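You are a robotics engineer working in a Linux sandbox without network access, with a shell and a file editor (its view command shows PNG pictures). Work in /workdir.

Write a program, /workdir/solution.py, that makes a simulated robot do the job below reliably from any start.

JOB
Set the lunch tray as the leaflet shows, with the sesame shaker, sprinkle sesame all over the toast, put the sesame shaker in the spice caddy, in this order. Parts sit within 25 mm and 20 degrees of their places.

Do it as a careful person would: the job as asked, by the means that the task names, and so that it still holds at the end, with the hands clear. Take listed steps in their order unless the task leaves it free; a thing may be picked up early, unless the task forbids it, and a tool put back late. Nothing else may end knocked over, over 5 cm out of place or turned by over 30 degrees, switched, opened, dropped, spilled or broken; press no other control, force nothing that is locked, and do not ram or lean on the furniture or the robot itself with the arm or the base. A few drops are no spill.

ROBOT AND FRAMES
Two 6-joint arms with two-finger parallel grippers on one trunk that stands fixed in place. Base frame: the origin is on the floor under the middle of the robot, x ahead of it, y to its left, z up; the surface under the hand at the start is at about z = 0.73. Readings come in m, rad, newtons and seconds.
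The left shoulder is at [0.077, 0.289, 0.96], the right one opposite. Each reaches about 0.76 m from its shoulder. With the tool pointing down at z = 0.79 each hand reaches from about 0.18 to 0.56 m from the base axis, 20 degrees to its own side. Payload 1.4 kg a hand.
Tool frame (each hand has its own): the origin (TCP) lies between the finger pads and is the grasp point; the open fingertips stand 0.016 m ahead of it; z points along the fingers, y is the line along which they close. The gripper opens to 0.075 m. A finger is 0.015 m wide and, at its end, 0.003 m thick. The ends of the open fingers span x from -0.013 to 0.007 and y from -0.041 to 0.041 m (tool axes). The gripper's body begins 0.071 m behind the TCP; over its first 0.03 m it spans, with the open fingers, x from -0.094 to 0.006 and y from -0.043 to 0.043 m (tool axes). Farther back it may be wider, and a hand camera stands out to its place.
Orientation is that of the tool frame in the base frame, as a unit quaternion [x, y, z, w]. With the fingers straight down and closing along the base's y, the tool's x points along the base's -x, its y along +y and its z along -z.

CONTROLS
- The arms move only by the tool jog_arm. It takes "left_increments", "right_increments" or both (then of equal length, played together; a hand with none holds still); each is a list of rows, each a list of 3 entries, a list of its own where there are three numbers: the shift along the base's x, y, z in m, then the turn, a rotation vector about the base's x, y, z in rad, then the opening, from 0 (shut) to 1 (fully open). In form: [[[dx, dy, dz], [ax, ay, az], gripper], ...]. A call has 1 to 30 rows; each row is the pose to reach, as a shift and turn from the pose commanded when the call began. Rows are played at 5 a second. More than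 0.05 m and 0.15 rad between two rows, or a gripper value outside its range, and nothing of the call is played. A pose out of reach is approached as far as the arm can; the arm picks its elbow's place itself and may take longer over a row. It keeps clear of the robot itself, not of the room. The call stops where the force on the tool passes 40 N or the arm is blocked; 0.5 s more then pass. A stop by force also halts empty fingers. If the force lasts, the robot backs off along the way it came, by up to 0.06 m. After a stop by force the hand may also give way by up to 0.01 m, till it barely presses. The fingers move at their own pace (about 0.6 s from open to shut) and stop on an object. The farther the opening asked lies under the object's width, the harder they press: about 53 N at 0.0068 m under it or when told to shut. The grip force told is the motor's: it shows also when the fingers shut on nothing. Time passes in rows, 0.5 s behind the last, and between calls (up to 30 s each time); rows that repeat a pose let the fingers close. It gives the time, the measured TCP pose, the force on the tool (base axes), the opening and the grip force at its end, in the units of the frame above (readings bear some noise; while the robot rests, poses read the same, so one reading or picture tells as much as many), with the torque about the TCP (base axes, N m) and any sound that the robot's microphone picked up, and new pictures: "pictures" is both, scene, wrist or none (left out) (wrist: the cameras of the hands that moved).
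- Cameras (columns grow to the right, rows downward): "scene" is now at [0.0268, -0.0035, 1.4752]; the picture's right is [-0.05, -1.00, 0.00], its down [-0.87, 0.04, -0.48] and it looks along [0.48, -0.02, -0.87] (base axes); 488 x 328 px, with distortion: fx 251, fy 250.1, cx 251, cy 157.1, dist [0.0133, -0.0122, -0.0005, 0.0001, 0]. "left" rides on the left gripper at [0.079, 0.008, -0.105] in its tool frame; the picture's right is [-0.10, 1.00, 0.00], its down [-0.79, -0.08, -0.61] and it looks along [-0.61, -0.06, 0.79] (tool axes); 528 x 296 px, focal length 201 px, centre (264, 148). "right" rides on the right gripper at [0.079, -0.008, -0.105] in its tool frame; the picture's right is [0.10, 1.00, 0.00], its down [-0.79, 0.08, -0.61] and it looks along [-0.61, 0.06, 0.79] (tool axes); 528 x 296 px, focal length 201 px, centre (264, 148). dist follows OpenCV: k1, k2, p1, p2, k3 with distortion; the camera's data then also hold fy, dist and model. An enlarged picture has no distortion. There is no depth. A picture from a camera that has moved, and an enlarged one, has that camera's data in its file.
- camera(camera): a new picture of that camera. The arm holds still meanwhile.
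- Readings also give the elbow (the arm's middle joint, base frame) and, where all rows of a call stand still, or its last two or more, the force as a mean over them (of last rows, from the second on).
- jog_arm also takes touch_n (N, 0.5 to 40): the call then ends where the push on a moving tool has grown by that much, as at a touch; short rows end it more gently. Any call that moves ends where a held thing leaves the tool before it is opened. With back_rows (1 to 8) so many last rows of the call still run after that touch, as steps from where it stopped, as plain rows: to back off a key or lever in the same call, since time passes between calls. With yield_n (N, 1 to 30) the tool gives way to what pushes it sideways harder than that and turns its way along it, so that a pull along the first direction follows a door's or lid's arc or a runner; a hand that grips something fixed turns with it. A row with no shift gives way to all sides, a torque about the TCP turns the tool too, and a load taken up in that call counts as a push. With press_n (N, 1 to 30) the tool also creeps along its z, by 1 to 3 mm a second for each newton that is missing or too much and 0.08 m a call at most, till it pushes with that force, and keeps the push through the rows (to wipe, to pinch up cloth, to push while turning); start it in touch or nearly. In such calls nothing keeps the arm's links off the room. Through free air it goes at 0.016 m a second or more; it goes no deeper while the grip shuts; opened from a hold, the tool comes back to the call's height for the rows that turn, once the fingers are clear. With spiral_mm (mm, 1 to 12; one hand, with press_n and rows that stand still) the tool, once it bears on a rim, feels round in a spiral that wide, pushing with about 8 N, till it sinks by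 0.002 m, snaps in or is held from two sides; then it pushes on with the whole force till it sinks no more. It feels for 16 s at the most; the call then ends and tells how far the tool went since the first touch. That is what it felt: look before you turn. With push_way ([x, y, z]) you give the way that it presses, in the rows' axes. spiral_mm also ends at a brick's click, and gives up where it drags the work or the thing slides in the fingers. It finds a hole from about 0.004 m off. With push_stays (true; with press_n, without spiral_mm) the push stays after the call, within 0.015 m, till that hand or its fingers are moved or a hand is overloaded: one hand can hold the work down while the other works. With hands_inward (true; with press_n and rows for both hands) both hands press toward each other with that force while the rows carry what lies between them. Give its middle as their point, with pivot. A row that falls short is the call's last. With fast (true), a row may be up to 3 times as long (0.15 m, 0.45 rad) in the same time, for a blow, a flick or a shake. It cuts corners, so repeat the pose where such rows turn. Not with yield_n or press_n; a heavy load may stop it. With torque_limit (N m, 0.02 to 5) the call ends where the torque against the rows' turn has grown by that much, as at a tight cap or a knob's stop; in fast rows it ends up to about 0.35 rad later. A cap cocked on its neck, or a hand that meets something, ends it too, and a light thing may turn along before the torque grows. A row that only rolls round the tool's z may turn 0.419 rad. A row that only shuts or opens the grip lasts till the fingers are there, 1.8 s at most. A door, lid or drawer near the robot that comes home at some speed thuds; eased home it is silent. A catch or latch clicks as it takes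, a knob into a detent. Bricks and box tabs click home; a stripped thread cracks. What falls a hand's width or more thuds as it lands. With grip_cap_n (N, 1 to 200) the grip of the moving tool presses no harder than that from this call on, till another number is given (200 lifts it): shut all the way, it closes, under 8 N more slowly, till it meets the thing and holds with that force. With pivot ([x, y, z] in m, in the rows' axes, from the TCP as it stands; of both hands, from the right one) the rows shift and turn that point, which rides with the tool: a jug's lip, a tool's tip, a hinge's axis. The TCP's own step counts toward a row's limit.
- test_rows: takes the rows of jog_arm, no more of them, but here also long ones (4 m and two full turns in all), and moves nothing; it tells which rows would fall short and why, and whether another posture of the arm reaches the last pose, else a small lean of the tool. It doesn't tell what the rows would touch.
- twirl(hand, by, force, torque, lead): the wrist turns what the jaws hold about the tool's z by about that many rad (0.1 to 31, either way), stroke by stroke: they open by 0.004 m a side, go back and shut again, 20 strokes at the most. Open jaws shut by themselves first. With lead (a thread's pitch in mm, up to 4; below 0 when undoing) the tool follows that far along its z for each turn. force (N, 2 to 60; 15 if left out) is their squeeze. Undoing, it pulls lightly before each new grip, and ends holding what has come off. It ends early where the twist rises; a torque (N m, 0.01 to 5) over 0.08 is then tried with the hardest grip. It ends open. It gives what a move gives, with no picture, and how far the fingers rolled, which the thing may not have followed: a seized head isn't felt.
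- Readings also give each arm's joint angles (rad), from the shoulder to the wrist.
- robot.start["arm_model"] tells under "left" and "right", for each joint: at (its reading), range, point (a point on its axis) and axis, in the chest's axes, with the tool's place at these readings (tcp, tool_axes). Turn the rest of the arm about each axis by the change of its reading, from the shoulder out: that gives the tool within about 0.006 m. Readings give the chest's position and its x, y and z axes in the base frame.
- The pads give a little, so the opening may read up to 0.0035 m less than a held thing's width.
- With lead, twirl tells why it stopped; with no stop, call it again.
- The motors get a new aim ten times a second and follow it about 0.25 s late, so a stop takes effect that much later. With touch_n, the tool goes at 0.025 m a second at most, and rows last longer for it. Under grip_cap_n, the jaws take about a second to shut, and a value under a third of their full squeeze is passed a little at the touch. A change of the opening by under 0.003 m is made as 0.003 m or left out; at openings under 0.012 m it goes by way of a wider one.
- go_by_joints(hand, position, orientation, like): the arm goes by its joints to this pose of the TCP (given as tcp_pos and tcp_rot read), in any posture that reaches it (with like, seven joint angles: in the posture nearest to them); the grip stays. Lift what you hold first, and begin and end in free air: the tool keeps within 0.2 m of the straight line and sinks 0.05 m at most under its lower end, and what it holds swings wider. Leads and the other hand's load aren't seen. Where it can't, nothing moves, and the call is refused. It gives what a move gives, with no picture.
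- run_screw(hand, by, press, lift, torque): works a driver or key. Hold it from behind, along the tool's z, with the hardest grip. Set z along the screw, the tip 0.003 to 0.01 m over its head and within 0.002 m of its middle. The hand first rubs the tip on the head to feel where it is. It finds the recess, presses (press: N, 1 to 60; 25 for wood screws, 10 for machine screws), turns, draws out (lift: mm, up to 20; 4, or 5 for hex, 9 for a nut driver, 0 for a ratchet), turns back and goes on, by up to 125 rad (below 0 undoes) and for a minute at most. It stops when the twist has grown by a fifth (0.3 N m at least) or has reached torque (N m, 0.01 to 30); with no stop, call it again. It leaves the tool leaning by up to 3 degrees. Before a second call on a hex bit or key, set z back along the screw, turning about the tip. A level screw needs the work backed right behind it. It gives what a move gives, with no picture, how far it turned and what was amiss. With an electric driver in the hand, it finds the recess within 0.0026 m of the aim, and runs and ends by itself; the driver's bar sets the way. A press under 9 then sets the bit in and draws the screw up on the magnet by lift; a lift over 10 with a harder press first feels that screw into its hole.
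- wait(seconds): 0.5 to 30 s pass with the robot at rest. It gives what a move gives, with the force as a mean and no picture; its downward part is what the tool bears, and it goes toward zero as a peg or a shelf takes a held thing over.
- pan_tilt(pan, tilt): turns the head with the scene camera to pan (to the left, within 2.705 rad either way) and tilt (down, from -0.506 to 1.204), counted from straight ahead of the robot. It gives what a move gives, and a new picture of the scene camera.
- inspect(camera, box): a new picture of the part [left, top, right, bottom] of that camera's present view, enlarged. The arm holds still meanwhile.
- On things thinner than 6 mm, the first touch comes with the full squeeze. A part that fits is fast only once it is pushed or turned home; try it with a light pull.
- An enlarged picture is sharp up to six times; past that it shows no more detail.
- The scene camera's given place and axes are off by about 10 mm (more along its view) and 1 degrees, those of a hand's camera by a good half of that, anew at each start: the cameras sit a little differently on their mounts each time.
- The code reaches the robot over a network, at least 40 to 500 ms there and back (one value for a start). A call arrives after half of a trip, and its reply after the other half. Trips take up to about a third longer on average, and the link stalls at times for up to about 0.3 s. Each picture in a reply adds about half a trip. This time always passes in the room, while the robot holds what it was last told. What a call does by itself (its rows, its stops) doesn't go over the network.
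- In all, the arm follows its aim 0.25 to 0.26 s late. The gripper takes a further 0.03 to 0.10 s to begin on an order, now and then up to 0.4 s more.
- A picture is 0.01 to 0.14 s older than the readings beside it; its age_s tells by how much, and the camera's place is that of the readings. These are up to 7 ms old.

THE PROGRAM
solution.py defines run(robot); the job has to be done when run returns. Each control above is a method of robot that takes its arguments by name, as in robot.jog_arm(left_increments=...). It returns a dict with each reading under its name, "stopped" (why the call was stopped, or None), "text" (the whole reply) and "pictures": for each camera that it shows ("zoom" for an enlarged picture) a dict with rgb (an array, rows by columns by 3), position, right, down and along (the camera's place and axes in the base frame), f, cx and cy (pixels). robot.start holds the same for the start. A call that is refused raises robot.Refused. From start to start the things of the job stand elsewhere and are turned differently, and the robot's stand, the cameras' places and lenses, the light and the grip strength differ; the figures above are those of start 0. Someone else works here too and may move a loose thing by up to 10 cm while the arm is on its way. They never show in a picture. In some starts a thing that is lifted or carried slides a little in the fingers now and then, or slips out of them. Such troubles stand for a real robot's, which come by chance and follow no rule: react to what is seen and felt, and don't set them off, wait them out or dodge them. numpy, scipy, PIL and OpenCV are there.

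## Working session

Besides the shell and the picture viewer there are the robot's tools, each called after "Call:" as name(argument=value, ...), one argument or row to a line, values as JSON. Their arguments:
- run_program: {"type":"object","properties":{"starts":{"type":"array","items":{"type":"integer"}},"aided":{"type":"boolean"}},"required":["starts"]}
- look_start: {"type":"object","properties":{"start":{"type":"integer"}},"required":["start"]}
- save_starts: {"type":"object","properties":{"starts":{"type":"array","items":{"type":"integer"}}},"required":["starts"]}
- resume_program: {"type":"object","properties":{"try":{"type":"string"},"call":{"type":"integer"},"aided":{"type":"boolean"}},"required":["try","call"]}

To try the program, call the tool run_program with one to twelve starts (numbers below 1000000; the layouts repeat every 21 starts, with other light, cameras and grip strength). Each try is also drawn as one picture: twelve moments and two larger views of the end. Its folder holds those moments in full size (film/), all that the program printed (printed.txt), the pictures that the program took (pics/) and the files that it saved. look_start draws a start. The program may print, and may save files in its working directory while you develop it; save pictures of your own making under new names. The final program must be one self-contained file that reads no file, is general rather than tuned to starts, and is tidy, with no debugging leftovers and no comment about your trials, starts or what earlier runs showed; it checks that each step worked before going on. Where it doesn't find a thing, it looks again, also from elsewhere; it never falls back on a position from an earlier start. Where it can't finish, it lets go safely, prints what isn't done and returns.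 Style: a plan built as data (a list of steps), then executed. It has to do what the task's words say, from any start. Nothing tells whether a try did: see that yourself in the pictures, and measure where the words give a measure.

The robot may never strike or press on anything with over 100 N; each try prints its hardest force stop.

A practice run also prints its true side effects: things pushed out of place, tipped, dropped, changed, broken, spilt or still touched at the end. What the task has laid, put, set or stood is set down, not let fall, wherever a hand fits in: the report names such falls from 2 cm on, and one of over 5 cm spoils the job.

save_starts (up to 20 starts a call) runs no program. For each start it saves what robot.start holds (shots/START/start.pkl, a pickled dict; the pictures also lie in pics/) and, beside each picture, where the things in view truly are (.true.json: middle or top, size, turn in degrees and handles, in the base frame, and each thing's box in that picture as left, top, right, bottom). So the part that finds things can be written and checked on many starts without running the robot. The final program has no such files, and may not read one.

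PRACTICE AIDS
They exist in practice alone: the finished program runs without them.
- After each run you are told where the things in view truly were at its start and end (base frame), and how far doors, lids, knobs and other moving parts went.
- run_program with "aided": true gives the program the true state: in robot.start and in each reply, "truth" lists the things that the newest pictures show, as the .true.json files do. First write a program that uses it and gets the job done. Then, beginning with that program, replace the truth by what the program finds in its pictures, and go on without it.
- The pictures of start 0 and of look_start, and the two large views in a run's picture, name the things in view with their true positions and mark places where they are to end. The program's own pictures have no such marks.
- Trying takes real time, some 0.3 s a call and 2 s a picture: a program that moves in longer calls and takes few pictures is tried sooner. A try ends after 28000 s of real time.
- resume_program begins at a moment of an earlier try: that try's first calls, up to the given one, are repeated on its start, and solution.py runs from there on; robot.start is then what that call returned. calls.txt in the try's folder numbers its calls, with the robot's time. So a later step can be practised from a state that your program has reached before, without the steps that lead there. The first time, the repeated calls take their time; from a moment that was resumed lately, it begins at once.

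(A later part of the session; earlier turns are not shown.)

```bash
cd /workdir; cat src/e_motion.py src/f_plan.py
```

```text
# ---------------------------------------------------------------- one arm

BACKLASH = np.array([0.0007, 0.0035, 0.002, 0.012, 0.009, 0.010])
FLEX = np.array([0.0, 0.0, 0.0, 0.14, 0.21, 0.0])
# What may be wrong with the readings: the arm's stand, the tool, each joint's zero, each joint's passing play.
ERROR_SPREAD = np.array([0.015, 0.015, 0.012, 0.012, 0.012, 0.02] + [0.002] * 3 + [0.007] * 3
                        + [0.002, 0.002, 0.004, 0.04, 0.025, 0.035] + [0.002, 0.002, 0.001, 0.004, 0.004, 0.006])
STAND, TOOL, ZERO, PLAY = (slice(k, k + 6) for k in range(0, 24, 6))
SPARE = 0.05


def joint_line(*stops):
    """Closely spaced joint angles from stop to stop."""
    parts = [np.linspace(a, b, int(abs(b - a).max() / 0.04) + 2) for a, b in zip(stops, stops[1:])]
    return np.vstack(parts)


class Arm:
    """Moves one arm in the frame of the scene camera, and learns from the hand's camera where it truly is."""

    def __init__(self, robot, hand):
        self.robot, self.hand = robot, hand
        self.errors, self.covariance = np.zeros(24), np.diag(ERROR_SPREAD ** 2)
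        self.slack, self.opening = np.zeros(6), OPENING
        self.gains, self.calibrated = np.ones(3), False
        self.held = self.grip = None
        self.q = np.zeros(6)
        self.read(robot.start)
        self.lens = View(robot.start["pictures"][hand])
        self.mount = inverse(chain(hand, self.q)[0]) @ self.lens.given

    def read(self, reply):
        q = np.delete(reply[self.hand + "_joint angles"], 2)
        keep = np.ones(24)
        keep[PLAY] = np.exp(-np.linalg.norm(q - self.q) / 1.0)
        self.errors = self.errors * keep
        self.covariance = self.covariance * np.outer(keep, keep) + np.diag((1 - keep ** 2) * ERROR_SPREAD ** 2)
        self.q, self.width, self.squeeze = q, reply[self.hand + "_width"], reply[self.hand + "_grip_force"]
        return reply

    def feels(self, name, least=0.0):
        """Whether the fingers press on something as wide as the named thing."""
        width = HOLDS[name].width
        return self.squeeze >= least and max(width - 0.007, 0.4 * width) < self.width < width + 0.006

    def model(self, q, errors):
        """The true stand, joint offsets and tool offset under these errors."""
        tool, points, axes = chain(self.hand, q)
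        lever = (points[..., 4, :] + tool[..., :3, 3])[..., None, :] / 2 - points
        offsets = errors[ZERO] + errors[PLAY] + FLEX * np.sum(np.cross(lever, -UP) * axes, -1)
        base = frame(shoulder(self.hand))
        return nudged(base, errors[STAND]) @ inverse(base), offsets, nudged(frame(), errors[TOOL])

    def tool_at(self, q, errors=None):
        stand, offsets, tip = self.model(q, self.errors if errors is None else errors)
        return stand @ chain(self.hand, q + offsets)[0] @ tip

    @property
    def tool(self):
        return self.tool_at(self.q)

    def joints(self, tools):
        """The joint readings that bring the tool to these true poses, and the room left to the limits."""
        stand, _, tip = self.model(self.q, self.errors)
        q, room = joints_for(self.hand, inverse(stand) @ tools @ inverse(tip))
        q = q - self.model(q, self.errors)[1]
        return q, np.minimum(room, np.minimum(q - JOINT_LOW, JOINT_HIGH - q).min(-1))

    def links(self, q):
        """The true tool poses, and the points and axes of the joints."""
        stand, offsets, tip = self.model(q, self.errors)
        tools, points, axes = chain(self.hand, q + offsets)
        return stand @ tools @ tip, apply(stand, points), axes

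    def camera(self):
        """Where the hand's camera should be, that pose's covariance, and how it changes with the errors."""
        pose = self.tool @ self.mount
        slopes = np.array([gap(pose, self.tool_at(self.q, self.errors + 1e-4 * e) @ self.mount) / 1e-4
                           for e in np.eye(24)]).T
        return pose, slopes @ self.covariance @ slopes.T, slopes

    def learn(self, found, information):
        """Takes in the camera's pose that a picture gave, fitted with camera() as its prior."""
        expected, spread, slopes = self.camera()
        gain = self.covariance @ slopes.T @ np.linalg.inv(spread)
        left = np.linalg.inv(np.linalg.inv(spread) + information)
        self.errors = self.errors + gain @ gap(expected, found)
        self.covariance = self.covariance - gain @ (spread - left) @ gain.T

    def play(self, joints, rests=2, **options):
        """One call through these joint angles, with the joints' backlash taken up."""
        start, last, rows = chain(self.hand, self.q + BACKLASH * self.slack)[0], self.q, []
        for q in joints:
            self.slack, last = np.clip(self.slack + (q - last) / 0.003, -1, 1), q
            step = gap(start, chain(self.hand, q + BACKLASH * self.slack)[0])
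            rows.append([step[:3].tolist(), step[3:].tolist(), self.opening / OPENING])
        try:
            reply = self.read(self.robot.jog_arm(**{self.hand + "_increments": rows + rows[-1:] * rests}, **options))
        except self.robot.Refused as refusal:
            raise Trouble(f"a move was refused: {refusal}")
        if self.held and not self.feels(self.held, 0.4 * bool(reply["stopped"])):
            name, self.held = self.held, None
            raise Trouble(f"the {name} slipped out of the fingers")
        if "out of reach" in reply["text"] or reply["stopped"] and "grip_cap_n" not in options:
            raise Trouble(f"the {self.hand} arm was stopped: {reply['stopped'] or 'out of reach'}")
        return reply

    def follow(self, path, speed=0.04):
        """Along closely spaced joint angles, setting off and stopping gently; speed is in metres per row."""
        path = np.vstack([self.q, path])
        tools = chain(self.hand, path)[0]
        steps = np.maximum(np.linalg.norm(np.diff(tools[:, :3, 3], axis=0), axis=1),
                           0.35 * np.linalg.norm(rotvec(tools[1:, :3, :3] @ inverse(tools[:-1])[:, :3, :3]), axis=1))
        along = np.r_[0, np.cumsum(steps + 1e-9)]
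        calls = int(along[-1] / (17 * speed)) + 1
        share = np.linspace(0, 1, int(1.5 * along[-1] / calls / speed) + 3)[1:]
        for k in range(calls):
            stations = (k + share ** 2 * (3 - 2 * share)) * along[-1] / calls
            self.play(np.transpose([np.interp(stations, along, q) for q in path.T]), rests=2 * (k == calls - 1))

    def reach(self, tool, speed=0.015, within=0.0015):
        """Straight to a true pose nearby, going after what is left of the way."""
        q, room = self.joints(tool)
        if room < 0:
            raise Trouble("a pose is out of reach")
        for _ in range(3):
            self.follow(joint_line(self.q, q), speed)
            if np.linalg.norm(gap(self.tool, tool) * [1, 1, 1, 0.08, 0.08, 0.04]) < within:
                break

    def creep(self, point, *shifts):
        """Takes a point that rides on the hand through small shifts. The wrist, which has much play, stays as it is."""
        _, points, axes = self.links(self.q)
        steps = np.array(shifts) @ np.linalg.inv(np.cross(axes[:3], point - points[:3]))
        self.follow(self.q + np.pad(steps, ((0, 0), (0, 3))), 0.004)

    def fingers(self, opening, force=200):
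        self.opening = float(np.clip(opening, 0, OPENING))
        self.play([self.q], rests=1 if opening else 7, grip_cap_n=force)

    def box_round(self, point, width):
        """The part of the hand's picture, that many pixels wide, that shows a point."""
        self.lens.pose = self.tool @ self.mount
        half = self.lens.size * width / self.lens.size[0] / 2
        middle = np.clip(self.lens.project(point), half, self.lens.size - half)
        return np.r_[middle - half, middle + half].astype(int).tolist()

    def view(self, box=None):
        """What the hand's camera sees, all of it or enlarged, with the hand itself blocked out."""
        reply = self.robot.inspect(camera=self.hand, box=box) if box else self.robot.camera(camera=self.hand)
        view = View(reply["pictures"]["zoom" if box else self.hand], self.gains, self.mount)
        margin = int(view.f / 70) + 1
        for side, k in product((-1, 1), range(len(FINGER) - 1)):
            view.block(finger_corners(self.width, side)[4 * k:4 * k + 8], margin)
        view.block(BODY_CORNERS, margin)
        view.pose = self.tool @ self.mount
        return view


# ---------------------------------------------------------------- keeping clear

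SAFE_HEIGHT = TABLE + 0.15
PAD_X = -0.001


def finger_points(width):
    levels = [0.016, 0.006, -0.004, -0.02, -0.035, -0.05, -0.066, -0.085]
    x0, x1, thick = (np.interp(np.negative(levels), -FINGER[:, 0], column) for column in FINGER.T[1:])
    return np.array([[x, side * (width / 2 + t), z] for z, a, b, t in zip(levels, x0, x1, thick)
                     for x in np.linspace(a, b, int((b - a) / 0.018) + 2) for side in (-1, 1)])


def hand_balls(arm, q):
    """Centres and radii of balls round the gripper's body, its camera, the wrist and the forearm."""
    tools, joints, axes = arm.links(q)
    body = grid([-0.078, -0.055, -0.031, -0.008], [-0.028, 0.0, 0.028], [-0.088])
    stalk = [[0.025, 0, -0.112], [0.05, 0, -0.112], [0.087, 0.008 * SIDE[arm.hand], -0.115], [-0.044, 0, -0.125]]
    links = np.stack([joints[:, 4], joints[:, 4] + 0.05 * SIDE[arm.hand] * axes[:, 4], joints[:, 3],
                      0.7 * joints[:, 3] + 0.3 * joints[:, 2]], 1)
    radii = np.r_[[0.023] * len(body), 0.018, 0.018, 0.027, 0.042, 0.052, 0.042, 0.052, 0.05]
    return np.concatenate([apply(tools, np.vstack([body, stalk])), links], 1), radii


def thing_points(name):
    """Points round the foot and the top of a thing, in its own frame."""
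    if name == "straw":
        return grid([0.0], [0.0], [0.0, 0.03, 0.06])
    rings = [oblong(s.half_x, s.half_y, s.corner, z, s.x) for s in SOLIDS[name] for z in (0.0, s.top)]
    return np.unique(np.vstack(rings).round(4), axis=0)


def offsets(points, poses, near):
    """For each solid: which of the points are near it, how far they are beside it, and how far above it."""
    for name, pose in poses.items():
        local = (points - pose[:3, 3]).astype(np.float32) @ pose[:3, :3].astype(np.float32)
        for s in SOLIDS[name]:
            x, y, above = abs(local[:, 0] - s.x) - s.half_x, abs(local[:, 1] - s.y) - s.half_y, local[:, 2] - s.top
            which = np.flatnonzero((x < near) & (y < near) & (above < near))
            x, y = x[which] + s.corner, y[which] + s.corner
            beside = np.hypot(np.maximum(x, 0), np.maximum(y, 0)) + np.minimum(np.maximum(x, y), 0) - s.corner
            yield which, abs(beside + s.wall / 2) - s.wall / 2 if s.wall else beside, above[which]


def clearance(points, poses, radii=0.0, most=0.03):
    """The least distance between each set of balls (sets x balls x 3) and the table or any thing."""
    flat = points.reshape(-1, 3)
    distance = flat[:, 2] - TABLE
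    for which, beside, above in offsets(flat, poses, most + np.max(radii)):
        distance[which] = np.minimum(distance[which], np.maximum(beside, above))
    return np.minimum((distance.reshape(points.shape[:-1]) - radii).min(-1), most)


def rise_needed(points, poses, radii=0.0, margin=0.012):
    """How far each set of balls has to rise to pass over everything with a margin."""
    flat, room = points.reshape(-1, 3), np.broadcast_to(radii, points.shape[:-1]).ravel() + margin
    rise = TABLE + room - flat[:, 2]
    for which, beside, above in offsets(flat, poses, room.max() + 0.05):
        rise[which] = np.maximum(rise[which], np.where(beside < room[which], room[which] - above, -1.0))
    return rise.reshape(points.shape[:-1]).max(-1)


def hand_clearance(arm, q, width, poses, touching=None):
    """The hand's clearance at these joint angles; only its fingers may come to the thing that it is touching."""
    others = {name: pose for name, pose in poses.items() if name != touching}
    fingers = apply(arm.tool_at(q), finger_points(width))
    centres, radii = hand_balls(arm, q)
    return np.minimum(clearance(fingers + 0.006 * UP, others), clearance(centres, poses, radii))


# ---------------------------------------------------------------- routes

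def way_back(tools):
    """The shift that draws each hand back and raises it by 1."""
    way = UP - 2 * tools[..., :3, 2] * (tools[..., 2:3, 2] < -0.3)
    return way / way[..., 2:]


def raised(arm, q, height=SAFE_HEIGHT, inward=0.0):
    """Joint angles with the hand drawn back till all of it is over that height, as far as the joints allow."""
    tool = arm.tool_at(q)
    centres, radii = hand_balls(arm, q[None])
    rise = max(height - min(tool[2, 3] - 0.02, (centres[0, :, 2] - radii).min()), 0.0)
    out = unit((tool[:3, 3] - shoulder(arm.hand)) * [1, 1, 0])
    q = arm.joints(shifted(tool, rise * way_back(tool) - inward * out))[0]
    return np.clip(q, JOINT_LOW + [0.1, 0.1, 0.5, 0.1, 0.1, 0.1], JOINT_HIGH - 0.1)


def route(arm, goal, poses, width):
    """Stops that take the empty hand up, across and down to the goal's joint angles without touching anything."""
    best = (np.inf, None)
    for extra, pull_first, pull_last in product((0.0, 0.05), (0.0, 0.08, 0.2), (0.0, 0.08, 0.2)):
        first = [raised(arm, arm.q, SAFE_HEIGHT + extra * (k > 0), pull_first * (k > 0)) for k in range(2)]
        last = [raised(arm, goal, SAFE_HEIGHT + extra * (k < 1), pull_last * (k < 1)) for k in range(2)]
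        stops = [arm.q, *first, *last, goal]
        room = hand_clearance(arm, joint_line(*stops[1:-1]), width, poses).min()
        cost = abs(np.diff(stops, axis=0)).max(1).sum() - 200 * room
        if room > 0.004 and cost < best[0]:
            best = (cost, stops)
        if room >= 0.03:
            break
    if best[1] is None:
        raise Trouble("no clear way for the hand")
    return best[1]


def carry_route(arm, name, grip, start, goal, poses):
    """Joint angles that carry an upright thing from over start to over goal as low as the things between allow.

    Returns the cost, the joint angles and the heights over start and goal; None where there is no such way.
    """
    t = np.linspace(0, 1, 41)
    chord = goal[:3, 3] - start[:3, 3]
    side = np.cross(UP, chord) / (np.linalg.norm(chord[:2]) + 1e-6)
    spin = wrap(yaw_of(goal) - yaw_of(start))
    ways = [(0.0, 0.0)] + [(size * sign, size * sign * skew) for size in (0.05, 0.1, 0.17) for sign in (-1, 1)
                           for skew in (0.0, -0.6, 0.6)]
    carried = np.vstack([thing_points(name), apply(grip, finger_points(HOLDS[name].width))])
    best = None
    for angle, (bow, skew) in product((spin, spin - 2 * np.pi * np.sign(spin)), ways):
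        bulge = bow * np.sin(np.pi * t) + skew * np.sin(2 * np.pi * t)
        things = frame(start[:3, 3] + np.outer(t, chord) + np.outer(bulge, side), about(2, yaw_of(start) + t * angle))
        things[:, 2, 3] = TABLE
        q, room = arm.joints(shifted(things, 0.04 * UP) @ grip)
        if room.min() < -0.1:
            continue
        centres, radii = hand_balls(arm, q)
        rise = np.maximum(rise_needed(apply(things, carried), poses), rise_needed(centres - 0.04 * UP, poses, radii, 0.006))
        rise[[0, -1]] = np.maximum(rise[[0, -1]], np.array([start[2, 3], goal[2, 3]]) - TABLE + 0.012)
        length = np.linalg.norm(np.diff(things[:, :3, 3], axis=0), axis=1).sum() + 0.1 * abs(angle)
        rise = np.max(rise - 0.5 * np.maximum(abs(t[:, None] - t) * length - 0.02, 0), 1)
        q, room = arm.joints(shifted(things, np.outer(rise, UP)) @ grip)
        cost = 0.25 * length + 3 * rise.max() + 3 * rise.mean() + max(0.15 - room.min(), 0)
        if room.min() > SPARE / 2 and abs(np.diff(q, axis=0)).max() < 0.4 and (best is None or cost < best[0]):
            best = (cost, q, TABLE + rise[[0, -1]])
    return best


# ---------------------------------------------------------------- grips

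TILTS = np.radians([0, 12, -12, 24, -24, 34, -34, 42, -42, 50, -50, 56, -56])


def grips_for(name, leans=None):
    """Tool poses in the thing's frame, and what each costs for not being square to it."""
    hold, grips, costs = HOLDS[name], [], []
    for point, lean, tilt, flip in product(hold.points, leans or hold.leans, TILTS, (0.0, np.pi)):
        square = about(0, lean - hold.flare)
        rotation = square @ about(1, tilt) @ about(2, flip) @ DOWN
        lowest = max(((square.T @ rotation) @ [x, 0, FINGER[0, 0]])[2] for x in FINGER[0, 1:3])
        centre = ((square.T @ rotation) @ [PAD_X, 0, FINGER[0, 0]])[2]
        reach = hold.depth + (centre - lowest) * (hold.depth < 0.005)
        tip = point + reach * (square @ -UP if hold.flare or hold.depth < 0.005 else rotation[:, 2])
        grips.append(frame(tip - rotation @ [PAD_X, 0, FINGER[0, 0]], rotation))
        costs.append(0.5 * tilt ** 2 + 2 * abs(lean) + 10 * np.linalg.norm(np.subtract(point, hold.points[0])))
    return np.array(grips), np.array(costs)


def spins_of(name):
    return frame(rotation=about(2, np.arange(HOLDS[name].spins) * 2 * np.pi / HOLDS[name].spins))


def standoff(name, thing, tools):
    """The tool poses drawn back from a grip till the fingertips are clear over the thing."""
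    rise = thing[2, 3] + SOLIDS[name][0].top + 0.035 - tools[..., 2, 3]
    way = np.cross(tools[..., :3, 1], np.cross(UP, tools[..., :3, 1])) if HOLDS[name].width < 0.015 else way_back(tools)
    return shifted(tools, way * (rise / way[..., 2])[..., None])


def release_width(name):
    return min(max(HOLDS[name].width + 0.009, 0.013), HOLDS[name].opening)


def release_pose(name, thing, grips):
    """The tool poses that hold a thing at its place, or as little over it as keeps the fingertips off the floor."""
    lowest = apply(grips, finger_points(release_width(name)))[..., 2].min(-1)
    return shifted(thing @ grips, np.maximum(-lowest, 0)[..., None] * UP)


def grip_costs(arm, name, thing, tools, width, poses, spare=SPARE):
    """What it costs to come down to each tool pose at a thing, by the room to joint limits and to other things."""
    shape, tools = tools.shape[:-2], tools.reshape(-1, 4, 4)
    (q, room), (q_over, room_over) = arm.joints(tools), arm.joints(standoff(name, thing, tools))
    room = np.minimum(room, room_over)
    costs, able = np.full(len(tools), np.inf), np.flatnonzero(room > spare)
    if len(able):
        poses = dict(poses, **{name: thing})
        free = np.minimum(*[hand_clearance(arm, joints[able], width, poses, name) for joints in (q, q_over)])
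        costs[able] = np.where(free > 0.1 * spare - 0.003, 3 * ramp(free, 0.014, 0.0) ** 2 + 2 * ramp(room[able], 0.3, 0.0) ** 2, np.inf)
    return costs.reshape(shape)


def choose_grip(arms, name, start, goal, poses, further=None):
    """The cheapest (cost, arm, grip) that both takes the thing at start and sets it at goal; None if none does.

    further(arm, grip) is what a grip costs for the work between the two.
    """
    grips, costs = grips_for(name)
    spins, options = spins_of(name), []
    standing = {other: pose for other, pose in poses.items() if other != name}
    others = without(poses, name)
    for arm in arms:
        take = grip_costs(arm, name, start, start @ spins[:, None] @ grips, HOLDS[name].opening, standing)
        leave = grip_costs(arm, name, goal, release_pose(name, goal, spins[:, None] @ grips), release_width(name), others)
        yaws = np.arange(len(spins)) * 2 * np.pi / len(spins)
        turning = 0.15 * abs(wrap(yaw_of(goal) - yaw_of(start) + yaws - yaws[:, None]))
        total = take[:, None] + leave + turning[..., None] + costs
        for g in np.flatnonzero(np.isfinite(total).any((0, 1))) if further else []:
            total[..., g] += further(arm, grips[g])
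        for k in np.argsort(total, None)[np.arange(16) ** 2 % total.size]:
            i, j, g = np.unravel_index(k, total.shape)
            if np.isfinite(total[i, j, g]):
                options.append((total[i, j, g], arm, spins[i] @ grips[g], goal @ spins[j] @ inverse(spins[i])))
    for cost, arm, grip, end in sorted(options, key=lambda option: option[0]):
        way = carry_route(arm, name, grip, upright(start), end, others)
        if way:
            return cost + way[0], arm, grip
    return None


def free_spots(name, poses):
    """Points of the table and the tray where a thing can stand well clear of all else."""
    spots = grid(np.arange(0.24, 0.62, 0.02), np.arange(-0.56, 0.50, 0.02), [TABLE])
    spots[:, 2] = [floor_under(spot, poses) for spot in spots]
    radius = np.linalg.norm(thing_points(name)[:, :2], axis=1).max() + 0.016
    foot = lathe(*[(r, 0.003) for r in np.linspace(0, radius, 8)])[::3]
    return spots[clearance(spots[:, None] + foot, without(poses, name)) > 0.002]


def floor_under(point, poses):
    """The height of what a thing with its middle at that point stands on."""
    for name in ("caddy", "tray"):
        floor = SOLIDS[name][0]
        if name in poses and np.all(abs(apply(inverse(poses[name]), point)[:2]) < floor[:2]):
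            return TABLE + floor.top
    return TABLE


def spread_out(spots, count, spacing=0.05):
    """The first spots of a list that keep some distance from each other."""
    chosen = []
    for spot in spots:
        if len(chosen) < count and all(np.linalg.norm(spot - other) > spacing for other in chosen):
            chosen.append(spot)
    return chosen


def choose_relay(arms, name, goal, poses, further=None):
    """A free pose that one grip can bring the thing to, and another from there to its goal; None if there is none."""
    start, options = poses[name], []
    spots = free_spots(name, poses)
    spots = spots[np.argsort(np.linalg.norm(spots[:, :2] - (goal[:2, 3] + [0.36, -0.1]) / 2, axis=1))]
    yaws = yaw_of(start) + np.array([0.0, 0.5, -0.5] if SHAPES[name].period else [0.0])
    for spot, yaw in product(spread_out(spots, 40), yaws):
        pose = frame(spot, about(2, yaw))
        first = choose_grip(arms, name, start, pose, poses)
        second = first and choose_grip(arms, name, pose, goal, dict(without(poses, name), **{name: pose}), further)
        if second:
            options.append((first[0] + second[0], pose))
        if len(options) == 5:
            break
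    return min(options, key=lambda option: option[0])[1] if options else None


def sight_cost(arm, grip):
    """What a grip on the straw costs for the view that the hand's camera has of its tip."""
    camera = grip @ arm.mount
    tip = inverse(camera)[:3, 3]
    return (np.linalg.norm(camera[:2, 3]) / camera[2, 3]) ** 2 if -0.68 < tip[1] / tip[2] < -0.2 else np.inf


# ---------------------------------------------------------------- tipping the shaker

LEAST_TIP, MOST_TIP = np.radians([118, 132])
TIPPING = np.radians(np.linspace(0, 105, 8))
MOUTH = np.array([0.0, 0.0, 0.086])
LEAD = np.array([0.015, 0.0, 0.0])
INWARD = 0.72  # seeds bounce, so the aim lies nearer to the toast's middle than the spot does
TOAST_SPOTS = np.array([(0.035 * x, 0.032 * y, 0.02) for x, y in (
    (0, 0), (-1, -1), (1, 1), (-1, 1), (1, -1), (-1, 0), (1, 0), (0, -1), (0, 1))])
SHAKER_POINTS = np.vstack([circle(0.021, 0.0, 8), circle(0.021, 0.055, 8), circle(0.012, 0.086, 4)])


def tipped(toast, spots, tips, heading, spin):
    """The shaker's poses as it tips over the toast's middle, and then, by each of the tips, strews seeds on each spot.

    It tips toward heading and is turned by spin about its own axis; for columns of these there are rows of poses.
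    """
    rotations = about(2, heading) @ about(1, np.r_[TIPPING, tips]) @ about(2, spin)
    aims = np.vstack([TOAST_SPOTS[[0] * len(TIPPING)], spots * [INWARD, INWARD, 1]])
    mouths = apply(toast, aims) - about(2, heading) @ LEAD
    return frame(mouths - rotations @ MOUTH, rotations)


def cleared(arm, grip, shakers, poses):
    """The shaker's poses raised till it and the hand are clear of everything."""
    flat, others = shakers.reshape(-1, 4, 4), without(poses, "shaker")
    carried = np.vstack([SHAKER_POINTS, apply(grip, finger_points(HOLDS["shaker"].width))])
    centres, radii = hand_balls(arm, arm.joints(shifted(flat, 0.06 * UP) @ grip)[0])
    rise = np.maximum(rise_needed(apply(flat, carried), others, margin=0.022),
                      rise_needed(centres - 0.06 * UP, others, radii, 0.014))
    return shifted(flat, np.outer(rise, UP)).reshape(shakers.shape)


def choose_pour(arm, grip, poses):
    """The cheapest way to tip the shaker over the toast: its cost, and its heading and spin."""
    ways = np.array(list(product(np.arange(24) * np.pi / 12, repeat=2)))
    shakers = tipped(poses["toast"], TOAST_SPOTS, [MOST_TIP] * len(TOAST_SPOTS), ways[:, :1], ways[:, 1:])
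    q, room = arm.joints(shifted(shakers, 0.07 * UP) @ grip)
    able = (room.min(1) > 0) & (abs(np.diff(q, axis=1)).max((1, 2)) < 1.0)
    if not able.any():
        return np.inf, None
    shakers = cleared(arm, grip, shakers[able], poses)
    room = arm.joints(shakers @ grip)[1].min(1)
    fall = apply(shakers[:, len(TIPPING):], [MOUTH])[..., 0, 2] - apply(poses["toast"], TOAST_SPOTS)[:, 2]
    costs = np.where(room > SPARE, 20 * (fall.max(1) + fall.mean(1)) + 2 * ramp(room, 0.3, 0.0) ** 2, np.inf)
    return costs.min(), ways[able][np.argmin(costs)]
```

```bash
cd /workdir; cat src/g_world.py
```

```text
# ---------------------------------------------------------------- knowing where things are

HEAD = (-0.08, 1.0)
TABLE_LOW, TABLE_HIGH = np.array([0.15, -0.74]), np.array([0.88, 0.62])
SEARCH_ORDER = ("tray", "leaflet", "plate", "toast", "bowl", "milk", "jelly", "mandarin", "salad", "spoon", "straw",
                "shaker", "caddy")
STANDS = {"spoon": ("rest", 0.012), "straw": ("holder", 0.005)}
LOOKOUTS = ((0.40, 0.35), (0.40, 0.05), (0.52, 0.30))
ROBOT_POINTS = grid(np.linspace(-0.1, 0.16, 6), np.linspace(-0.44, 0.44, 30), [0.03, 0.128])


class World:
    """The poses of the things, kept up to date from the scene camera and the hands' cameras."""

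    def __init__(self, robot):
        self.robot = robot
        self.arms = [Arm(robot, hand) for hand in SIDE]
        self.poses = {"robot": frame([0, 0, TABLE])}
        self.missing, self.taken = set(SEARCH_ORDER), set()
        self.eye = self.gains = self.boxes = self.lens = None
        self.plain, self.sprinkled = None, False

    def shaped(self):
        """The things whose outlines can be fitted."""
        unfit = ("leaflet", "toast", *riders("milk", self.poses)) if "straw" not in [arm.held for arm in self.arms] else (
            "leaflet", "toast")
        return {name: pose for name, pose in self.poses.items() if name in SHAPES and name not in unfit}

    def put(self, name, pose):
        """Records a thing's pose, and that of what rides on it or holds it."""
        for rider in riders(name, self.poses):
            self.poses[rider] = pose @ inverse(self.poses[name]) @ self.poses[rider]
        if name in STANDS and name not in self.taken:
            self.poses[STANDS[name][0]] = pose
        self.poses[name] = pose

    def scene_view(self):
        """The table in one sharp picture, with the robot blocked out."""
        if self.boxes is None:
            whole = self.lens = View(self.robot.pan_tilt(pan=HEAD[0], tilt=HEAD[1])["pictures"]["scene"])
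            width, height = (whole.size * 0.35).astype(int)
            top = int(np.clip(whole.project([0.93, 0, TABLE])[1], 0, whole.size[1] - 2 * height))
            self.boxes = [[int(u), v, int(u + width), int(v + height)] for v in (top, int(top + height - 4))
                          for u in np.linspace(0, whole.size[0] - width, 3)]
        picture = stitch([self.robot.inspect(camera="scene", box=box)["pictures"]["zoom"] for box in self.boxes])
        if self.gains is None:
            self.gains = white_balance(picture)
        view = View(picture, self.gains, self.eye)
        view.blocked = cv2.dilate((picture["rgb"].max(2) == 0).astype(np.float32), np.ones((5, 5)))
        view.block(apply(self.poses["robot"], ROBOT_POINTS), 10)
        cube = grid([-0.05, 0.05], [-0.05, 0.05], [-0.05, 0.05])
        for arm in self.arms:
            tool, joints, _ = arm.links(arm.q)
            stations = np.vstack([joints[1:5], tool[:3, 3]])
            for a, b in zip(stations, stations[1:]):
                view.block(np.vstack([a + cube, b + cube]))
        return view

    def find(self, view, name):
        """A thing's pose in a view, sought where it was and then on the whole table; None if it isn't there."""
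        if name == "straw" and "straw" in self.taken and "milk" in self.poses and sticks_out(view, self.poses["milk"]):
            return shifted(self.poses["milk"], SEAT * UP)
        regions = [(TABLE_LOW, TABLE_HIGH)]
        if name == "toast":
            regions = [self.poses["plate"][:2, 3] + [[-0.015], [0.015]]] if "plate" in self.poses else []
        elif name in self.poses:
            regions.insert(0, self.poses[name][:2, 3] + [[-0.14], [0.14]])
        lift = STANDS[name][1] if name in STANDS and name not in self.taken else 0.0
        yaws = np.arange(-2.2, -0.9, 0.025) if name == "leaflet" else None
        for low, high in regions:
            score, pose = detect(view, name, low, high, TABLE + lift, yaws)
            if score > SHAPES[name].needs:
                if name not in ("tray", "caddy", "leaflet"):
                    pose[2, 3] = floor_under(pose[:3, 3], self.poses) + lift
                if name == "tray":
                    facing = yaw_of(self.poses[name]) if name in self.poses else np.radians(-125)
                    pose[:3, :3] = about(2, facing + wrap(yaw_of(pose) - facing, np.pi))
                return pose
        return None

    def scan(self, view, names, camera=None):
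        """Finds the named things in a view and fits them to their outlines."""
        blocked, found = view.blocked, []
        for name in SEARCH_ORDER:
            pose = self.find(view, name) if name in names else None
            if pose is not None:
                self.put(name, pose)
                found.append(name)
            if (pose is not None or name not in names and name in self.poses) and name not in ("tray", "plate", "shaker"):
                body = "plate" if name == "toast" else name
                view.block(apply(self.poses[body], SHAPES[body].points), 0)
        view.blocked = blocked
        spreads = {name: looseness(0.008, 0, 0, 0.1 * bool(SHAPES[name].period)) for name in found if name in self.shaped()}
        if spreads:
            poses, _, _ = fit(view, self.shaped(), spreads, camera)
            for name in spreads:
                self.put(name, poses[name])
        gone = {name for name in names if name not in self.poses or self.in_sight(view, name)}
        self.missing = (self.missing | gone) - set(found)

    def in_sight(self, view, name):
        """Whether most of a thing would be in a view if it were still where it was."""
        return sample(view.blocked, view.project(apply(self.poses[name], SHAPES[name].points)), 1.0).mean() < 0.25

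    def survey(self):
        """Parks the empty hands and finds everything anew."""
        for arm in self.arms:
            if not arm.held:
                self.park(arm)
        view = self.scene_view()
        if self.eye is None:
            self.scan(view, SEARCH_ORDER, (view.given, looseness(0.001, 0.015, 0.02, 0.001)))
            self.eye = self.lens.pose = view.pose
        self.scan(view, [name for name in SEARCH_ORDER if name not in [arm.held for arm in self.arms]])

    def require(self, name):
        """Makes sure that a thing has been found, with the hands' cameras if the scene camera doesn't show it."""
        for (x, y), arm in product(LOOKOUTS, self.arms[::-1]):
            if name in self.missing and not arm.held and "tray" in self.poses:
                if not arm.calibrated:
                    self.calibrate(arm)
                goal = arm.joints(frame([x, y * SIDE[arm.hand], 0.96], about(1, -0.5) @ DOWN))[0]
                arm.follow(joint_line(*route(arm, goal, self.poses, arm.width)))
                self.look(arm)
                self.scan(self.hand_view(arm), [name])
                self.park(arm)
        if name in self.missing:
            raise Trouble(f"the {name} isn't found")

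    def seed_counts(self):
        """How many seeds lie round each of the toast's spots."""
        toast, cell = self.poses["toast"], 0.0006
        middle = self.lens.project(toast[:3, 3] + 0.02 * UP)
        box = np.r_[middle - [51, 34], middle + [51, 34]].astype(int).tolist()
        view = View(self.robot.inspect(camera="scene", box=box)["pictures"]["zoom"], self.gains, self.eye)
        corner = toast[:2, 3] - 0.1
        seeds = specks(view.plan_view(view.rgb, toast[2, 3] + 0.02, corner, (334, 334), cell)) * cell + corner
        counts = np.sum(np.linalg.norm(seeds[:, None] - apply(toast, TOAST_SPOTS)[:, :2], axis=2) < 0.016, 0)
        if self.plain is None:
            self.plain = counts
        return counts - self.plain

    def park(self, arm):
        goal = joints_for(arm.hand, frame([0.10, 0.62 * SIDE[arm.hand], 0.94], about(2, 1.45 * SIDE[arm.hand]) @ DOWN))[0]
        if abs(goal - arm.q).max() > 0.15:
            arm.follow(joint_line(*route(arm, goal, self.poses, arm.width)))

    def hand_view(self, arm, box=None):
        view = arm.view(box)
        view.block(apply(self.poses["robot"], ROBOT_POINTS), 4)
        return view

    def look(self, arm, target=None):
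        """Fits the hand's camera and the things that it sees to each other; tells how well each was seen."""
        view = self.hand_view(arm)
        expected, spread, _ = arm.camera()
        if arm.held:
            self.put(arm.held, arm.tool @ inverse(arm.grip))
        poses = self.shaped()
        spreads = {name: looseness(0.005 if name in (target, "caddy") else 0.002, 0.0005, 0.003,
                                   0.03 * bool(SHAPES[name].period))
                   for name in poses if name != arm.held and name not in self.missing}
        spreads["tray"] = looseness(0.001, 0.0005, 0.002, 0.005)
        doubt = np.sqrt(np.trace(spread[3:, 3:]))
        if doubt > 0.02:
            align(view, {name: poses[name] for name in spreads}, min(2.5 * doubt, 0.16))
        poses, seen, information = fit(view, poses, spreads, (expected, spread))
        if target in seen and seen[target][1] > 10 and seen[target][0] < (0.15 if arm.held else 0.3):
            raise Trouble(f"the {target} isn't where it was")
        arm.learn(view.pose, information)
        for name in spreads:
            if seen[name][0] > 0.5:
                self.put(name, poses[name])
        if arm.held:
            seen[arm.held] = self.feel(arm, view)
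        return seen

    def feel(self, arm, view):
        """Fits the held thing's pose in the hand."""
        name, pose = arm.held, arm.tool @ inverse(arm.grip)
        lever = arm.tool[:3, 3] - pose[:3, 3]
        spread = looseness(0.003, 0.002, HOLDS[name].sag, 0.05 * bool(SHAPES[name].period or HOLDS[name].flare), lever)
        poses, seen, _ = fit(view, {name: pose}, {name: spread}, reaches=(12, 8, 5, 3, 2, 2))
        if seen[name][0] > 0.4:
            arm.grip = inverse(poses[name]) @ arm.tool
        self.put(name, arm.tool @ inverse(arm.grip))
        return seen[name]

    def calibrate(self, arm):
        """Finds the camera's place on the hand from the fingertips, then the arm's errors from views of the tray."""
        side, middle = SIDE[arm.hand], self.poses["tray"][:3, 3]
        spot = np.array([np.clip(middle[0] - 0.03, 0.29, 0.42), middle[1] + 0.05 * side, 0.90])
        arm.opening, mount = OPENING, None
        for roll, tilt in ((0.0, 0.0), (-0.9, -0.25), (0.6, -0.3)):
            goal = arm.joints(frame(spot, about(2, side * roll) @ about(1, tilt) @ DOWN))[0]
            arm.follow(joint_line(*route(arm, goal, self.poses, OPENING)))
            if mount is None:
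                reply = self.robot.inspect(camera=arm.hand, box=[158, 60, 370, 179])
                arm.gains = white_balance(reply["pictures"]["zoom"])
                mount = fit_mount(View(reply["pictures"]["zoom"], arm.gains), chain(arm.hand, arm.q)[0], arm.width)
                arm.mount = arm.mount if mount is None else mount
            self.look(arm)
        arm.calibrated = True
        self.poses["robot"] = arm.model(arm.q, arm.errors)[0] @ frame([0, 0, TABLE])
```

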